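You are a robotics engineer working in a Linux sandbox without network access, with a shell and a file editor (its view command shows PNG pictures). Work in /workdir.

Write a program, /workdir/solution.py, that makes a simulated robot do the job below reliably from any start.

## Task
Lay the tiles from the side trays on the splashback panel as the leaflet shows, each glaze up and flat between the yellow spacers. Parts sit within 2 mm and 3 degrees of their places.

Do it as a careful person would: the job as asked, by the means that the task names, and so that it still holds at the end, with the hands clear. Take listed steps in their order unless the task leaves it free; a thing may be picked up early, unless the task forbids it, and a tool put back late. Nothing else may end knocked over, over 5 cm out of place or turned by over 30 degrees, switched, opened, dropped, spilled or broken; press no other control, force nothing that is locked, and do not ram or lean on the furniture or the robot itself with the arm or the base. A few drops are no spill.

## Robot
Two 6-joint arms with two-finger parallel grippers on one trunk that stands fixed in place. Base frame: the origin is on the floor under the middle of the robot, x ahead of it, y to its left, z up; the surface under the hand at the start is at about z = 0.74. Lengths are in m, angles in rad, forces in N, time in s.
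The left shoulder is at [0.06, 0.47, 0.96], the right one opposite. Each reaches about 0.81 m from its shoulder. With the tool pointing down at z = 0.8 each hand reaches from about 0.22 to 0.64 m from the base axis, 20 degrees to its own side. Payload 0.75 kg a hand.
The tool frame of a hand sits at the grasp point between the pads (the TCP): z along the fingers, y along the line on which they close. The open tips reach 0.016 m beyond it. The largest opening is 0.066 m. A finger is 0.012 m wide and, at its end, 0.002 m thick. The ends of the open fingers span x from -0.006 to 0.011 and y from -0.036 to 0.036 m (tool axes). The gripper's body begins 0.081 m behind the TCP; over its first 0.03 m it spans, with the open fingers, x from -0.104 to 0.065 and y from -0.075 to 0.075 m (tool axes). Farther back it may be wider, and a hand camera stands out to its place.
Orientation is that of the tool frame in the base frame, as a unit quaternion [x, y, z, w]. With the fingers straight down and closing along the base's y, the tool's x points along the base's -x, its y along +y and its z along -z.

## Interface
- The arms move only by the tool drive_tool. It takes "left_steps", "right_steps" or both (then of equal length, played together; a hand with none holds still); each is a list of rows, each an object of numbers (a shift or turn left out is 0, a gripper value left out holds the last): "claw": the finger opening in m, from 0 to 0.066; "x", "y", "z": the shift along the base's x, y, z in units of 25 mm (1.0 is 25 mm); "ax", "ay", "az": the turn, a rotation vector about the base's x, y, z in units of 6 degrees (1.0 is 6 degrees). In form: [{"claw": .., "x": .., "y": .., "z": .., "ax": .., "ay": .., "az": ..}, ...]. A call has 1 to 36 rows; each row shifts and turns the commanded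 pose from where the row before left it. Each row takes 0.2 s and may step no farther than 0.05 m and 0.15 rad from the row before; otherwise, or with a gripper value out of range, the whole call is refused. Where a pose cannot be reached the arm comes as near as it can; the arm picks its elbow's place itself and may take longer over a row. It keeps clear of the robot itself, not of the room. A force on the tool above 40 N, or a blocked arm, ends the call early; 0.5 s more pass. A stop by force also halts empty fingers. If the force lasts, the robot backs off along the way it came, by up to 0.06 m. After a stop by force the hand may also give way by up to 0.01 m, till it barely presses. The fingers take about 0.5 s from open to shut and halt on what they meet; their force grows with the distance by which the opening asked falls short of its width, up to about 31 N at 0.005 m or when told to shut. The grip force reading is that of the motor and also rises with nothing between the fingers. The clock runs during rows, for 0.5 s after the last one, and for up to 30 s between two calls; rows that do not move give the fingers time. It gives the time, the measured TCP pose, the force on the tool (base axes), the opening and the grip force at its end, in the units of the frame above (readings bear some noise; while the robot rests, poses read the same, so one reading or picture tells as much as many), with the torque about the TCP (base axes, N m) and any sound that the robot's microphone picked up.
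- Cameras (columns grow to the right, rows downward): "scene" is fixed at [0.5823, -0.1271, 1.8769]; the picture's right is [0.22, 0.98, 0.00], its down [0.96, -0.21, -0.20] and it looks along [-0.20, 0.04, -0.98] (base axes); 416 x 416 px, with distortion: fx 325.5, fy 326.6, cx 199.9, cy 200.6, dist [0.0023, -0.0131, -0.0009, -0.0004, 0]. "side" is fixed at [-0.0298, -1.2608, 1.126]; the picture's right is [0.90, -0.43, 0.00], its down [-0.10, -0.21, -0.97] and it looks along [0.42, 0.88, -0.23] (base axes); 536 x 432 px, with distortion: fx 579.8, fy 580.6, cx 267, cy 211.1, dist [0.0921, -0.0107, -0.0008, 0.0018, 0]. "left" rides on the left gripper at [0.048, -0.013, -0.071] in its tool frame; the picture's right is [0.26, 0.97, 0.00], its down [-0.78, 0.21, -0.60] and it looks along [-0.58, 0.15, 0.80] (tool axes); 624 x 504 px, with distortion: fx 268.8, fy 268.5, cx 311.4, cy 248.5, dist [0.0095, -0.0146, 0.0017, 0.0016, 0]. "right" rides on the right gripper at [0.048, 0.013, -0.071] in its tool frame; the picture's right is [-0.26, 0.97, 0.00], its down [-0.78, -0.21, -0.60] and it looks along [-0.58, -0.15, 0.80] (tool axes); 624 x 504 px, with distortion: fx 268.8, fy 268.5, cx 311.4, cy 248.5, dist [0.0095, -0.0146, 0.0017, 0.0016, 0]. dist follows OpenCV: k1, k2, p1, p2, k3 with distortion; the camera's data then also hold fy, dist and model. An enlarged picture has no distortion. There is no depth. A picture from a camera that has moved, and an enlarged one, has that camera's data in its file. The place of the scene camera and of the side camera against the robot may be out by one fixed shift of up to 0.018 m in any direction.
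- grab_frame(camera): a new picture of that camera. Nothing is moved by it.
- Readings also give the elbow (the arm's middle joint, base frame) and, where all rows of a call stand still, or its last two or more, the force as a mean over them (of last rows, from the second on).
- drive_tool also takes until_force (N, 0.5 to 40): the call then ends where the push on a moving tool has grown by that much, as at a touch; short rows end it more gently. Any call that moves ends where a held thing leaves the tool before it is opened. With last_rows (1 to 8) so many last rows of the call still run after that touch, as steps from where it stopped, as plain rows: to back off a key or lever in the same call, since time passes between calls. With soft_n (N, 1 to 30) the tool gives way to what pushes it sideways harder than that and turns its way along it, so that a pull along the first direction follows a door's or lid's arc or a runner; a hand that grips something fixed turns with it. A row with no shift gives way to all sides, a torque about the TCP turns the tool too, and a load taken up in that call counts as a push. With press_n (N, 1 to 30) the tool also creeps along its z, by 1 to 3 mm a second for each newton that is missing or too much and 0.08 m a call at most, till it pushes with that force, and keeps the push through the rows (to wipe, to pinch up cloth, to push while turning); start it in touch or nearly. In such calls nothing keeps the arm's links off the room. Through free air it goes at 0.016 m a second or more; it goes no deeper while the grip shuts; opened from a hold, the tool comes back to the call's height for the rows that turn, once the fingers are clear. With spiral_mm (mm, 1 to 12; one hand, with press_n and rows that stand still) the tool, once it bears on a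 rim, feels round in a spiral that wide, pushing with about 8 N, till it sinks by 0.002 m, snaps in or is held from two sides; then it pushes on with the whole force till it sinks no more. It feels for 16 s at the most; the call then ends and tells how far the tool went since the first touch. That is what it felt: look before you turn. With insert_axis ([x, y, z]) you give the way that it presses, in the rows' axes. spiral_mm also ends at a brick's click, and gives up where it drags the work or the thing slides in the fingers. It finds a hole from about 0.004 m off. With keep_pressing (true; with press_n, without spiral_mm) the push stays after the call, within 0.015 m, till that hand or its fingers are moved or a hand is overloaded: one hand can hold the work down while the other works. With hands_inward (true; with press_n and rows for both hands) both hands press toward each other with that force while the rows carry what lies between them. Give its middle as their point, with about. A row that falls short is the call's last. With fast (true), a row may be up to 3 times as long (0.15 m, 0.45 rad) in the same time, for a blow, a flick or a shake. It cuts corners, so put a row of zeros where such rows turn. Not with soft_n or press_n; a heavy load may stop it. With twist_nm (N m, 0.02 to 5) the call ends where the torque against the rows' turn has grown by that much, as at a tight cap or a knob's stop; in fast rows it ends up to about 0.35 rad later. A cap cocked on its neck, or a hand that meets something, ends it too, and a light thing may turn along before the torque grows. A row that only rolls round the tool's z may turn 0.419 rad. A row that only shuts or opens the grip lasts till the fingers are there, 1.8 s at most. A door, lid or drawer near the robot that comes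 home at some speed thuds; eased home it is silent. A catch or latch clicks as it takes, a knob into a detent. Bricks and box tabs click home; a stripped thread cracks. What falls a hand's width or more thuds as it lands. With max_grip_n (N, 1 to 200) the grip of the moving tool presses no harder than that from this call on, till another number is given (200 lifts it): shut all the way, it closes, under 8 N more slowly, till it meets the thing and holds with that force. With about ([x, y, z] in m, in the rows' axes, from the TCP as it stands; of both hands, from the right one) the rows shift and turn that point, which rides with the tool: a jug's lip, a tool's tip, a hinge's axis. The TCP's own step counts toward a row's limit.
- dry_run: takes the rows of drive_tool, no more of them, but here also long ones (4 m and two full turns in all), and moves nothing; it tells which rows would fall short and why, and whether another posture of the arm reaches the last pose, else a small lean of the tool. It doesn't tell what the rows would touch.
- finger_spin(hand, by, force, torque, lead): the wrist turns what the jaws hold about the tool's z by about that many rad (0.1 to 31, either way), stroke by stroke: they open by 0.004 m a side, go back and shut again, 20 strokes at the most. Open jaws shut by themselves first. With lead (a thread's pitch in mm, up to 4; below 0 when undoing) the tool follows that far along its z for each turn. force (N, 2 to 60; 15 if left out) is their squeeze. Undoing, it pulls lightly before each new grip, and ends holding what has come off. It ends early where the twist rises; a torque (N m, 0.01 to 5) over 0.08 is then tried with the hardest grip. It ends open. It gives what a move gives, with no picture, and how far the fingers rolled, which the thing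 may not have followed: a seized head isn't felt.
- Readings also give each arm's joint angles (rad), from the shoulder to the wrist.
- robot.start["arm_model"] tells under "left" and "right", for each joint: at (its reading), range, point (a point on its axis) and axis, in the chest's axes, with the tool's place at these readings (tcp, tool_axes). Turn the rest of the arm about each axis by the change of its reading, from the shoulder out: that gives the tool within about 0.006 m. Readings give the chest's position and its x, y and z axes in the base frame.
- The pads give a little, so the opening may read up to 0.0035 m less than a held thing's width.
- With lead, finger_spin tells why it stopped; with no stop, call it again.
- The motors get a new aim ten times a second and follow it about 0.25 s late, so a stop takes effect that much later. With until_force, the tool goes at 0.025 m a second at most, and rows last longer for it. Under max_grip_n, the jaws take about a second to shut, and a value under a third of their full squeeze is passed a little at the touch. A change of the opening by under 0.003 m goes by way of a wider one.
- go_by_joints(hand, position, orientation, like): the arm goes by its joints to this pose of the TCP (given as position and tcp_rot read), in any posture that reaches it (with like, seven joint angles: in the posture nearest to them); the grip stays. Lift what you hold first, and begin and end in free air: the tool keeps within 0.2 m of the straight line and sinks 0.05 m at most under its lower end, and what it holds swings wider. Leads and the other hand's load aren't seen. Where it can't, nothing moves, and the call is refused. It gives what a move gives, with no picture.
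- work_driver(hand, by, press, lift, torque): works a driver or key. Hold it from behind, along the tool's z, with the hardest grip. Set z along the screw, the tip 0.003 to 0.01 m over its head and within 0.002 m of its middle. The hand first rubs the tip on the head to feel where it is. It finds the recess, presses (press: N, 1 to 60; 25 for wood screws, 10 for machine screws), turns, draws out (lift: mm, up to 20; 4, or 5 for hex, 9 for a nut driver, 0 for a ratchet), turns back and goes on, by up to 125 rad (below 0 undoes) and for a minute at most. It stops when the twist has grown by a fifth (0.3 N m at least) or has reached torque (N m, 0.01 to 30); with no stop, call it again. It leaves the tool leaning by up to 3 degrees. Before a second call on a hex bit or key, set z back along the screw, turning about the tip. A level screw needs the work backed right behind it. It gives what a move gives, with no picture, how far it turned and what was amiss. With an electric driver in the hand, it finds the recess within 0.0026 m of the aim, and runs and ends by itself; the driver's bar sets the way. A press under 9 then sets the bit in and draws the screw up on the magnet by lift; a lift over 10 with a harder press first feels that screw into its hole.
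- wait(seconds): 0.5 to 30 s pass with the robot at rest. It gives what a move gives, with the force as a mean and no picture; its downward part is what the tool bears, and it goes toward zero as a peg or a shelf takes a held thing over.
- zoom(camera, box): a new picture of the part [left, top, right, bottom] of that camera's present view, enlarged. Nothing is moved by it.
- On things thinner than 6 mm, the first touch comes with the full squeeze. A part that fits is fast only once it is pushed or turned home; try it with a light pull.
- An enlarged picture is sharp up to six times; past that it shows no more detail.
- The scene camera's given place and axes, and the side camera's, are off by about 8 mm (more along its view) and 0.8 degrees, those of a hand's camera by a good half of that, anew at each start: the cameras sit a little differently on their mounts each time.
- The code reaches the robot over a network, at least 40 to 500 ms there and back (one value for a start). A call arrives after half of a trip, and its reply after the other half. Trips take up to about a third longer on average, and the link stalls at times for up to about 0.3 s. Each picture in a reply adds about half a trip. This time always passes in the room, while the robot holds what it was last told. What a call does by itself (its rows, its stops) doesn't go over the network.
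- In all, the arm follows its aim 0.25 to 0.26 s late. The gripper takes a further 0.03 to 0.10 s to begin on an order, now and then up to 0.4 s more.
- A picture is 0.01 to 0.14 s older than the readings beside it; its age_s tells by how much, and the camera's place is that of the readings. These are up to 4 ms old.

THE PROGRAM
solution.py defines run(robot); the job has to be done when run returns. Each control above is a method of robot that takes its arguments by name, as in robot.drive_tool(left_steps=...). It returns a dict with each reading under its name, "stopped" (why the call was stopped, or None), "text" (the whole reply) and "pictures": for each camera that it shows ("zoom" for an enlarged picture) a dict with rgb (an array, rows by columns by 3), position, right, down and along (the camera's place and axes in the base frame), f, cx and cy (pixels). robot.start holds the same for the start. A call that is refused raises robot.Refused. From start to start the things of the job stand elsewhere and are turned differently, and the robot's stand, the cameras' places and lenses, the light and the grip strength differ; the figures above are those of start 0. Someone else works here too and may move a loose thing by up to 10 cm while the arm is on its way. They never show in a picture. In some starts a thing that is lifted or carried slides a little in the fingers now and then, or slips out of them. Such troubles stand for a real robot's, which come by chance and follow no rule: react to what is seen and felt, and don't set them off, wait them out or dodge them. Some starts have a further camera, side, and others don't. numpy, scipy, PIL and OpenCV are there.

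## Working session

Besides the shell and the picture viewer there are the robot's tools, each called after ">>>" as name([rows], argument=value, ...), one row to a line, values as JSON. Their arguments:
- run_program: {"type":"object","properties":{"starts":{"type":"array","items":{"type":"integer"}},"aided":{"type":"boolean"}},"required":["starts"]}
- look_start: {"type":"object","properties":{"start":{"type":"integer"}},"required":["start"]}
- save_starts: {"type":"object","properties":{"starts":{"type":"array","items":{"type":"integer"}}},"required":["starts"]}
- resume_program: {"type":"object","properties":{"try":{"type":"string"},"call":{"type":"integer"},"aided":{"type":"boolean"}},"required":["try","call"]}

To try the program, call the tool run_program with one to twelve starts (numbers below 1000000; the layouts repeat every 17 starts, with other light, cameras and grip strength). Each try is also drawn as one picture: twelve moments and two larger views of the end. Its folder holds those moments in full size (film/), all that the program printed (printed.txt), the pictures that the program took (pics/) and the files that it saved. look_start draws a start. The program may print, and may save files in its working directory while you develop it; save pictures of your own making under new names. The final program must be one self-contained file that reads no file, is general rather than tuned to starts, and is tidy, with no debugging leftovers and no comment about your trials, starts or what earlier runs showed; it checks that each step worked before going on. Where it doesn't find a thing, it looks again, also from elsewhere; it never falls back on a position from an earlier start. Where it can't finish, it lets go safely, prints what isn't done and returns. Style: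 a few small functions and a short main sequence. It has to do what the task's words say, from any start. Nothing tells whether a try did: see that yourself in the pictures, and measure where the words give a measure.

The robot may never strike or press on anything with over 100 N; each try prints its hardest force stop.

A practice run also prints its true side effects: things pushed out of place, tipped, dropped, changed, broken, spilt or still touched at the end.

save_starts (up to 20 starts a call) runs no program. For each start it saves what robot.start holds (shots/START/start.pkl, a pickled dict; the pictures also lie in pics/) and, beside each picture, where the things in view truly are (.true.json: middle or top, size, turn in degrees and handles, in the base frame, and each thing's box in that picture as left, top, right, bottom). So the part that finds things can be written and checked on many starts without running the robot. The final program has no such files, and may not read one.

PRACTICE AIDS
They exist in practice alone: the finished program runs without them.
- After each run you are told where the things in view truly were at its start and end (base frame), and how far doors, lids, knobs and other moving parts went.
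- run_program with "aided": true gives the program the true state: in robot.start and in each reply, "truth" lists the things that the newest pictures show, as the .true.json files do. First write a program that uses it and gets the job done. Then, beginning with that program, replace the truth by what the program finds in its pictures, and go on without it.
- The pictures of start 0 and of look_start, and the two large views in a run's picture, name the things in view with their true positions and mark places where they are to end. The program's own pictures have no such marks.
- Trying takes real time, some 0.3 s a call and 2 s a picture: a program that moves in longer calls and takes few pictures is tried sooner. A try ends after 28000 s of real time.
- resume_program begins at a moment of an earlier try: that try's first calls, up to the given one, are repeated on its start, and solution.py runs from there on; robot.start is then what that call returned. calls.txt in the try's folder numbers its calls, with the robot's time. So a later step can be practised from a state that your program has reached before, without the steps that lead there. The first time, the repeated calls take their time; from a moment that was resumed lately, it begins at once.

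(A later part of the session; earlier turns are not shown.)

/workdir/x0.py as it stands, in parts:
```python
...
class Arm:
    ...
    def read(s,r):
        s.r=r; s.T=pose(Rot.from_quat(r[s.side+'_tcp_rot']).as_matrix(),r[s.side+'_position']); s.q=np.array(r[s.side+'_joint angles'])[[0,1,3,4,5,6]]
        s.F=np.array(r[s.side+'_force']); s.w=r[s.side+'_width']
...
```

View /workdir/v/a.png

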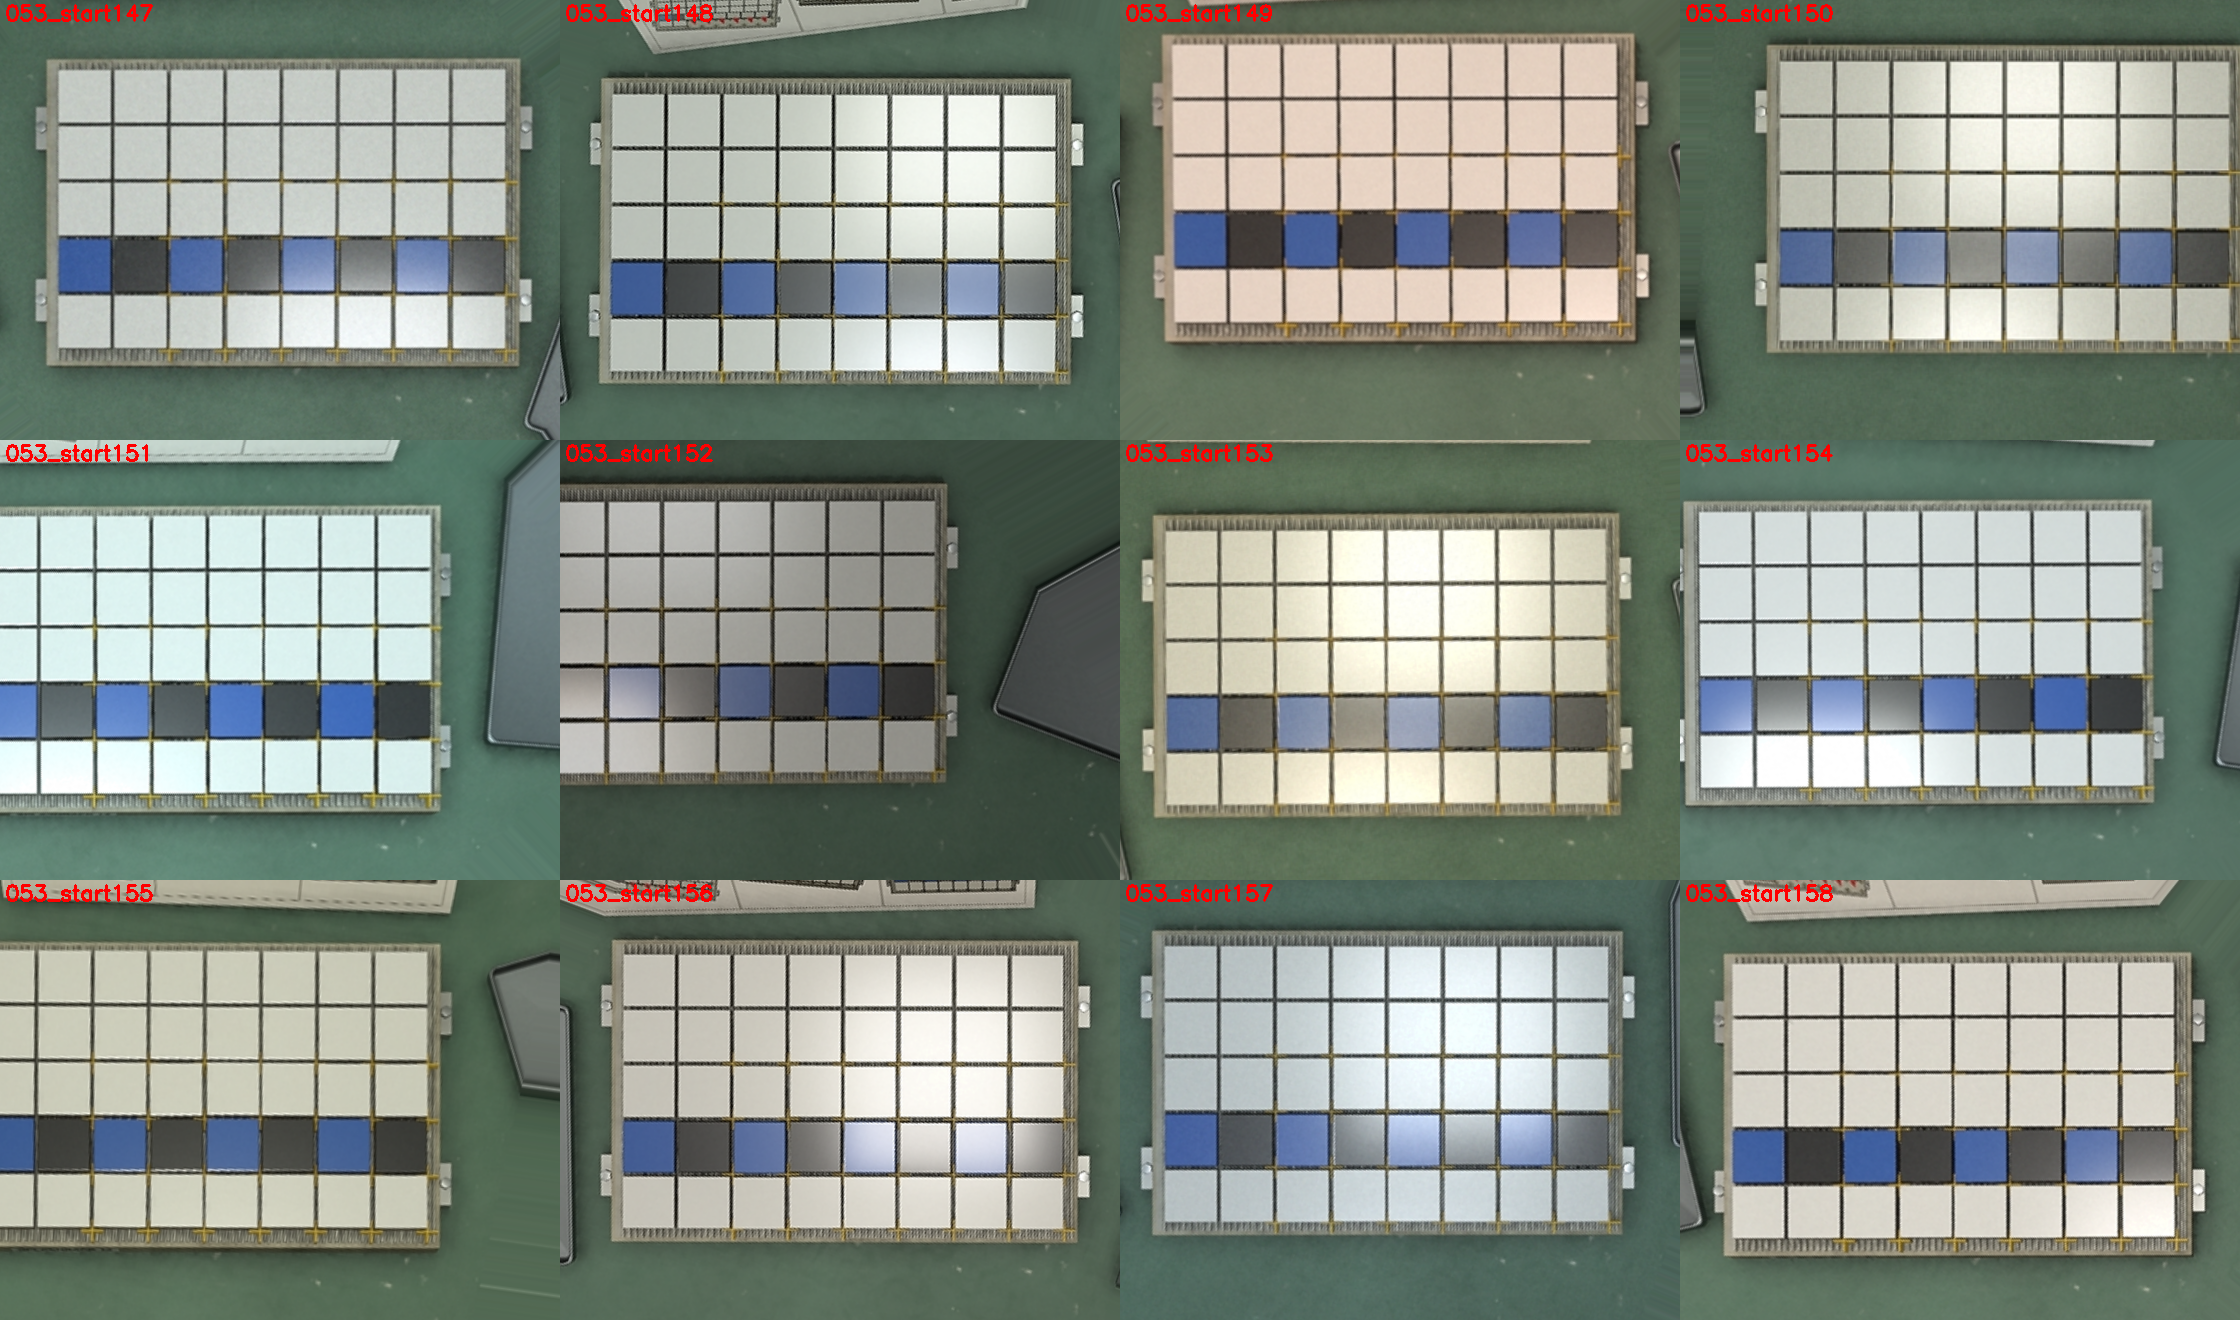

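```bash
cd /workdir && ls runs/053_start149; head -c 1500 runs/053_start149/calls.txt; echo; python3 - <<'E'
import glob,re
for d in sorted(glob.glob('runs/053_*')):
    L=[l for l in open(d+'/calls.txt').read().split('\n') if l.strip()]
    run=0;g=[]
    for l in L+['x']:
        if 'zoom' in l and 'scene' in l or ('zoom' in l): run+=1
        else:
            if run: g.append(run)
            run=0
    print(d,len(L),'zoom groups>=6:',sum(r>=6 for r in g), 'last:',L[-1][:60])
E
grep -n "def run" -A45 solution.py
```

```text
calls.txt
film
film.png
pics
printed.txt
solution.py
1 1.4 s drive_tool
2 2.8 s drive_tool
3 8.2 s drive_tool
4 9.5 s drive_tool
5 10.9 s drive_tool
6 17.2 s drive_tool
7 17.3 s zoom
8 17.4 s zoom
9 23.6 s drive_tool
10 25.2 s drive_tool
11 25.2 s zoom
12 26.9 s drive_tool
13 27.0 s zoom
14 30.4 s drive_tool
15 30.5 s grab_frame
16 30.6 s grab_frame
17 32.8 s drive_tool
18 39.2 s drive_tool
19 45.4 s drive_tool
20 46.9 s drive_tool
21 47.0 s zoom
22 49.4 s drive_tool
23 49.5 s zoom
24 53.1 s drive_tool
25 53.2 s grab_frame
26 53.3 s grab_frame
27 55.5 s drive_tool
28 62.3 s drive_tool
29 62.4 s zoom
30 63.2 s zoom
31 64.1 s zoom
32 64.8 s zoom
33 65.4 s zoom
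34 66.1 s zoom
35 73.8 s drive_tool
36 73.8 s grab_frame
37 76.3 s drive_tool
38 76.3 s zoom
39 78.6 s drive_tool
40 80.8 s drive_tool
41 80.8 s zoom
42 82.1 s drive_tool
43 83.5 s drive_tool
44 83.5 s zoom
45 88.6 s drive_tool
46 88.6 s zoom
47 91.0 s drive_tool
48 91.0 s zoom
49 93.4 s drive_tool
50 93.5 s zoom
51 94.8 s drive_tool
52 96.2 s drive_tool
53 96.2 s zoom
54 102.4 s drive_tool
55 102.5 s grab_frame
56 105.0 s drive_tool
57 105.0 s zoom
58 107.4 s drive_tool
59 107.4 s zoom
60 108.7 s drive_tool
61 110.1 s drive_tool
62 110.1 s zoom
63 114.6 s drive_tool
64 114.7 s zoom
65 117.1 s drive_tool
66 117.1 s zoom
67 119.5 s drive_tool
68 119.6 s zoom
69 120.9 s drive_tool
70 122.3 s drive_tool
71 122.3 s zoom
72 127.5 s drive_tool
73 127.6 s grab_frame
74 130.1 s drive_tool
75 130.1 s zoom
76 131.7 s drive_tool
77 133.0 s drive_tool
78 138.6 s drive_tool
79 138.7 s z
runs/053_start147 510 zoom groups>=6: 3 last: 510 914.3 s zoom
runs/053_start148 508 zoom groups>=6: 3 last: 508 1027.7 s zoom
runs/053_start149 598 zoom groups>=6: 7 last: 598 1013.0 s zoom
runs/053_start150 539 zoom groups>=6: 6 last: 539 1020.8 s zoom
runs/053_start151 527 zoom groups>=6: 2 last: 527 1059.9 s zoom
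runs/053_start152 702 zoom groups>=6: 11 last: 702 1222.8 s zoom
runs/053_start153 483 zoom groups>=6: 2 last: 483 836.9 s zoom
runs/053_start154 527 zoom groups>=6: 3 last: 527 1041.0 s zoom
runs/053_start155 622 zoom groups>=6: 6 last: 622 1163.2 s zoom
runs/053_start156 618 zoom groups>=6: 8 last: 618 1126.7 s zoom
runs/053_start157 499 zoom groups>=6: 2 last: 499 892.0 s zoom
runs/053_start158 485 zoom groups>=6: 2 last: 485 844.6 s zoom
1571:def run(robot):
1572-    site, arms = Site(robot), [Arm(robot, "right"), Arm(robot, "left")]
1573-    try:
1574-        clear_hands(site, arms)
1575-        site.locate_panel()
1576-        for arm in arms:
1577-            check_camera(site, arm)
1578-            take_bearings(site, arm)
1579-        site.survey()
1580-        site.colours = leaflet(site)
1581-        lay_all(site, arms)
1582-    except (Trouble, robot.Refused) as trouble:
1583-        clear_hands(site, arms)
1584-        print("Not done: %d tiles are not laid, as %s." % (40 - len(site.laid), trouble))
1585-    for cell in site.open_cells():
1586-        print("Not done: the %s tile of row %d, column %d." % (site.colours[cell], *cell))
```

```bash
cd /workdir && python3 lint.py; grep -nE "open\(|pickle|truth|\.save\(|imwrite|imread" solution.py; grep -n "print(" solution.py; grep -niE "#.*(start [0-9]|trial|earlier run|tried)" solution.py; head -30 solution.py
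```

```text
lines 1586 longest 120
functions 156 longest [(26, 'search_tile'), (25, 'square_scores'), (25, 'fit_fingers'), (24, 'next_move'), (23, 'bring_tile'), (20, 'survey'), (20, 'find_panel'), (19, 'steep_tiles')]
unused def run
['        print("Not done: %d tiles are not laid, as %s." % (40 - len(site.laid), trouble))', '        print("Not done: the %s tile of row %d, column %d." % (site.colours[cell], *cell))']
1584:        print("Not done: %d tiles are not laid, as %s." % (40 - len(site.laid), trouble))
1586:        print("Not done: the %s tile of row %d, column %d." % (site.colours[cell], *cell))
"""Lays the tiles of the two side trays on the splashback panel, row by row as the leaflet shows."""
import contextlib
import itertools

import cv2
import numpy as np
from scipy.spatial.transform import Rotation

MM = 0.001
DEG = np.pi / 180
TABLE_Z, TRAY_Z, BED_Z = 0.740, 0.744, 0.761
HALF, THICK, BEVEL, GLAZE = 24 * MM, 10 * MM, 1 * MM, 3 * MM
PITCH = 51.5 * MM
# A spacer's bar: half length, half width, half width of its ridge, height of shoulder and ridge.
BAR = np.array([10, 1.22, 0.35, 2.8, 5.0]) * MM
TIP_Z = 16 * MM
SPACERS = np.array([[i * PITCH, j * PITCH, 0] for i in range(4) for j in range(7)])


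# ---------------------------------------------------------------- poses

def rot(v):
    return cv2.Rodrigues(np.asarray(v, float))[0]


def rvec(R):
    return Rotation.from_matrix(R).as_rotvec()


def pose(p=(0, 0, 0), R=np.eye(3)):
```

```bash
cd /workdir && grep -n "survey()" solution.py; sed -n 1470,1570p solution.py
```

```text
1379:    site.survey()
1535:    site.survey()
1564:        site.survey()
1579:        site.survey()
            view.T = site.panel @ inv(match_spacers(view, inv(view.T) @ site.panel, site.laid_poses(), near, 0.061))
            sight_panel(site, arm, view, near)
            arm.bearings = list(arm.recent)
            return arm.park()
    raise Trouble("the %s hand's camera did not find the panel" % arm.name)


def search_closely(site, arm, colour):
    """Looks over the table with the hand's camera for a tile that the scene camera does not show."""
    for x, y in ((0.42, 0.48), (0.54, 0.48), (0.66, 0.48), (0.66, 0.31), (0.53, 0.31), (0.4, 0.3), (0.35, 0.1)):
        middle = flat(x, y * arm.side, TRAY_Z)
        arm.travel(middle @ pose((-0.1, 0, 0.17), tool_turn(0, 22 * DEG)), OPEN)
        for _, place, _ in site.squares(arm.look(None), middle, 0.15):
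            if all(apart(place, other) > 0.045 for other in site.obstacles()):
                site.loose.append(Tile(place, colour, stray=True))
    arm.park()


def leaflet(site):
    """The cells and their colours in the leaflet's order (white row, band, white row), each row from the middle out."""
    blue_first = site.shown.get((1, 6)) == "blue" != site.shown.get((1, 7))
    band = ["blue", "black"] if blue_first else ["black", "blue"]
    columns = sorted(range(6), key=lambda column: abs((site.panel @ cell_pose((2, column)))[1, 3]))
    return {(row, column): band[column % 2] if row == 1 else "white" for row in (2, 1, 0) for column in columns}


def bring_tile(site, arms, cell):
    """One move toward filling a cell."""
    arm, tile, place, grip, direct = next_move(site, arms, cell, site.colours[cell])
    wanted = BARE if tile.face_down else site.colours[cell]
    for other in arms:
        if other is not arm:
            other.park()
    if grip is None or tile.stuck:
        stroke(site, arm, tile)
        return look_again(site, arms, site.colours[cell])
    if tile.stray and not tile.examined:
        return examine(site, arm, tile, place, grip)
    tile.failed.append(yaw_of(place))
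    if approach(site, arm, tile, place, grip) and tile.colour != wanted and not site.over_panel(place[:3, 3], 0.01):
        tile.failed = []
        return arm.lift(0.03)
    pick(site, arm, tile, place, grip)
    if not direct or tile.colour != wanted:
        set_down(site, arm)
    elif tile.face_down:
        turn_over(site, arm)
    else:
        lay(site, arm, cell)


def clear_hands(site, arms):
    """Empties the hands and takes them out of the way."""
    for arm, _ in itertools.product(arms, range(3)):
        with contextlib.suppress(Trouble):
            if not arm.parked:
                arm.lift(0.02)
            if arm.holds():
                set_down(site, arm)
            arm.park()


def look_again(site, arms, colour):
    """Finds the tiles anew: with the scene camera and, if that shows none for this colour, with those of the hands."""
    clear_hands(site, arms)
    site.survey()
    for arm in () if any(tile.unclear != 2 for tile in site.tiles_for(colour)) else arms:
        with contextlib.suppress(Trouble):
            search_closely(site, arm, colour)


def fill(site, arms, cell):
    """Brings a tile into the cell, trying again where a step fails."""
    failures = 0
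    for _ in range(16):
        if cell in site.laid or failures > 6:
            return
        try:
            bring_tile(site, arms, cell)
        except Trouble:
            failures, site.patience = failures + 1, site.patience - 1
            if site.patience < 0:
                raise
            look_again(site, arms, site.colours[cell])
            for arm in arms if failures % 3 == 0 else ():
                arm.forget()


def lay_all(site, arms):
    """Fills the cells in their order, and goes over them again while the scene camera shows an open one."""
    for _ in range(3):
        for cell in site.open_cells():
            fill(site, arms, cell)
        clear_hands(site, arms)
        site.survey()
        if site.loose:
            site.laid -= set(site.colours) - set(site.shown)
        if not site.open_cells():
            return
```

View /workdir/runs/053_start152/film.png

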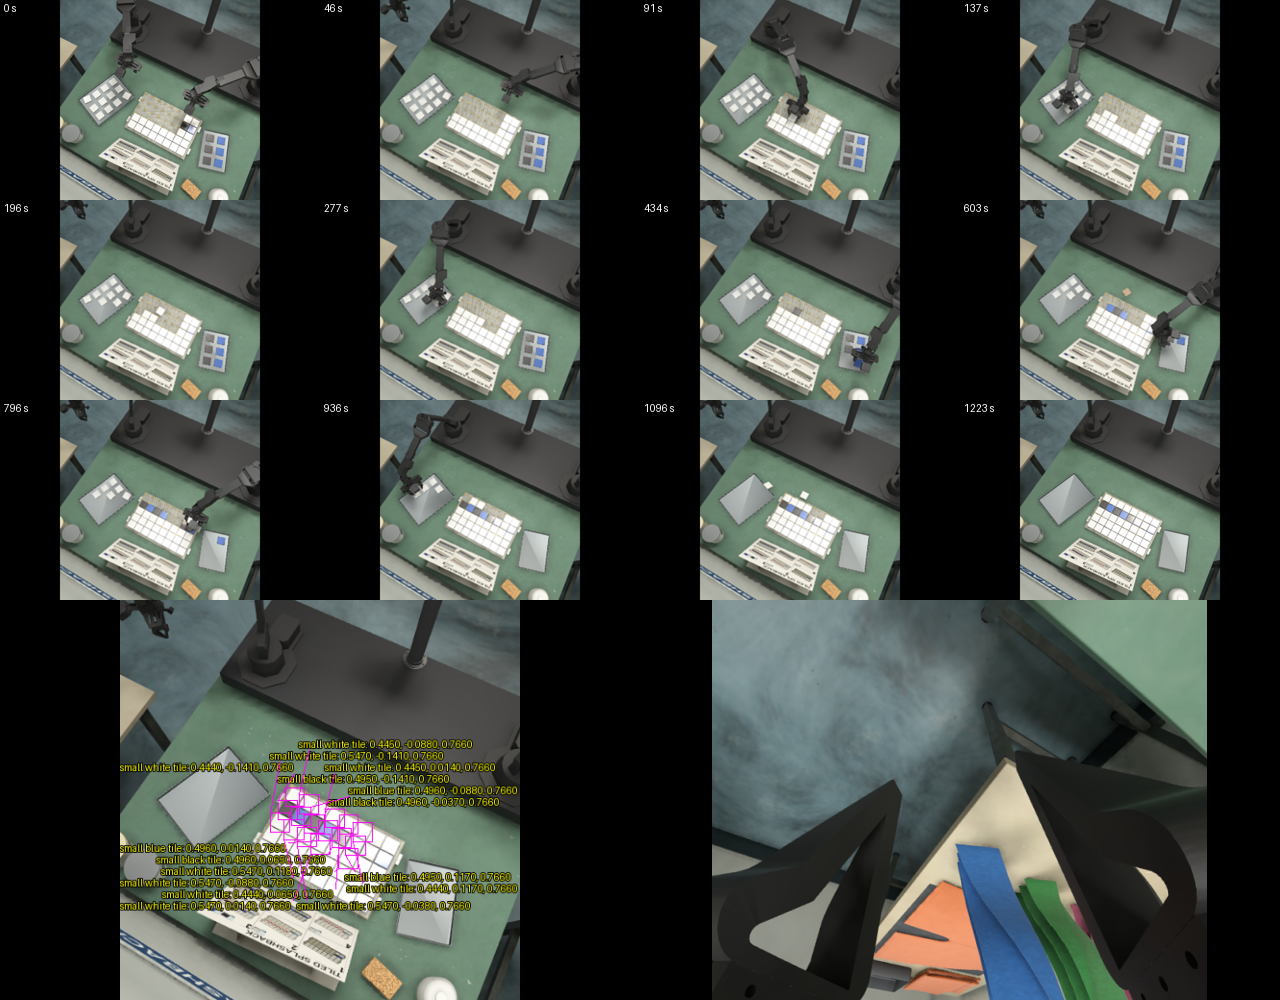

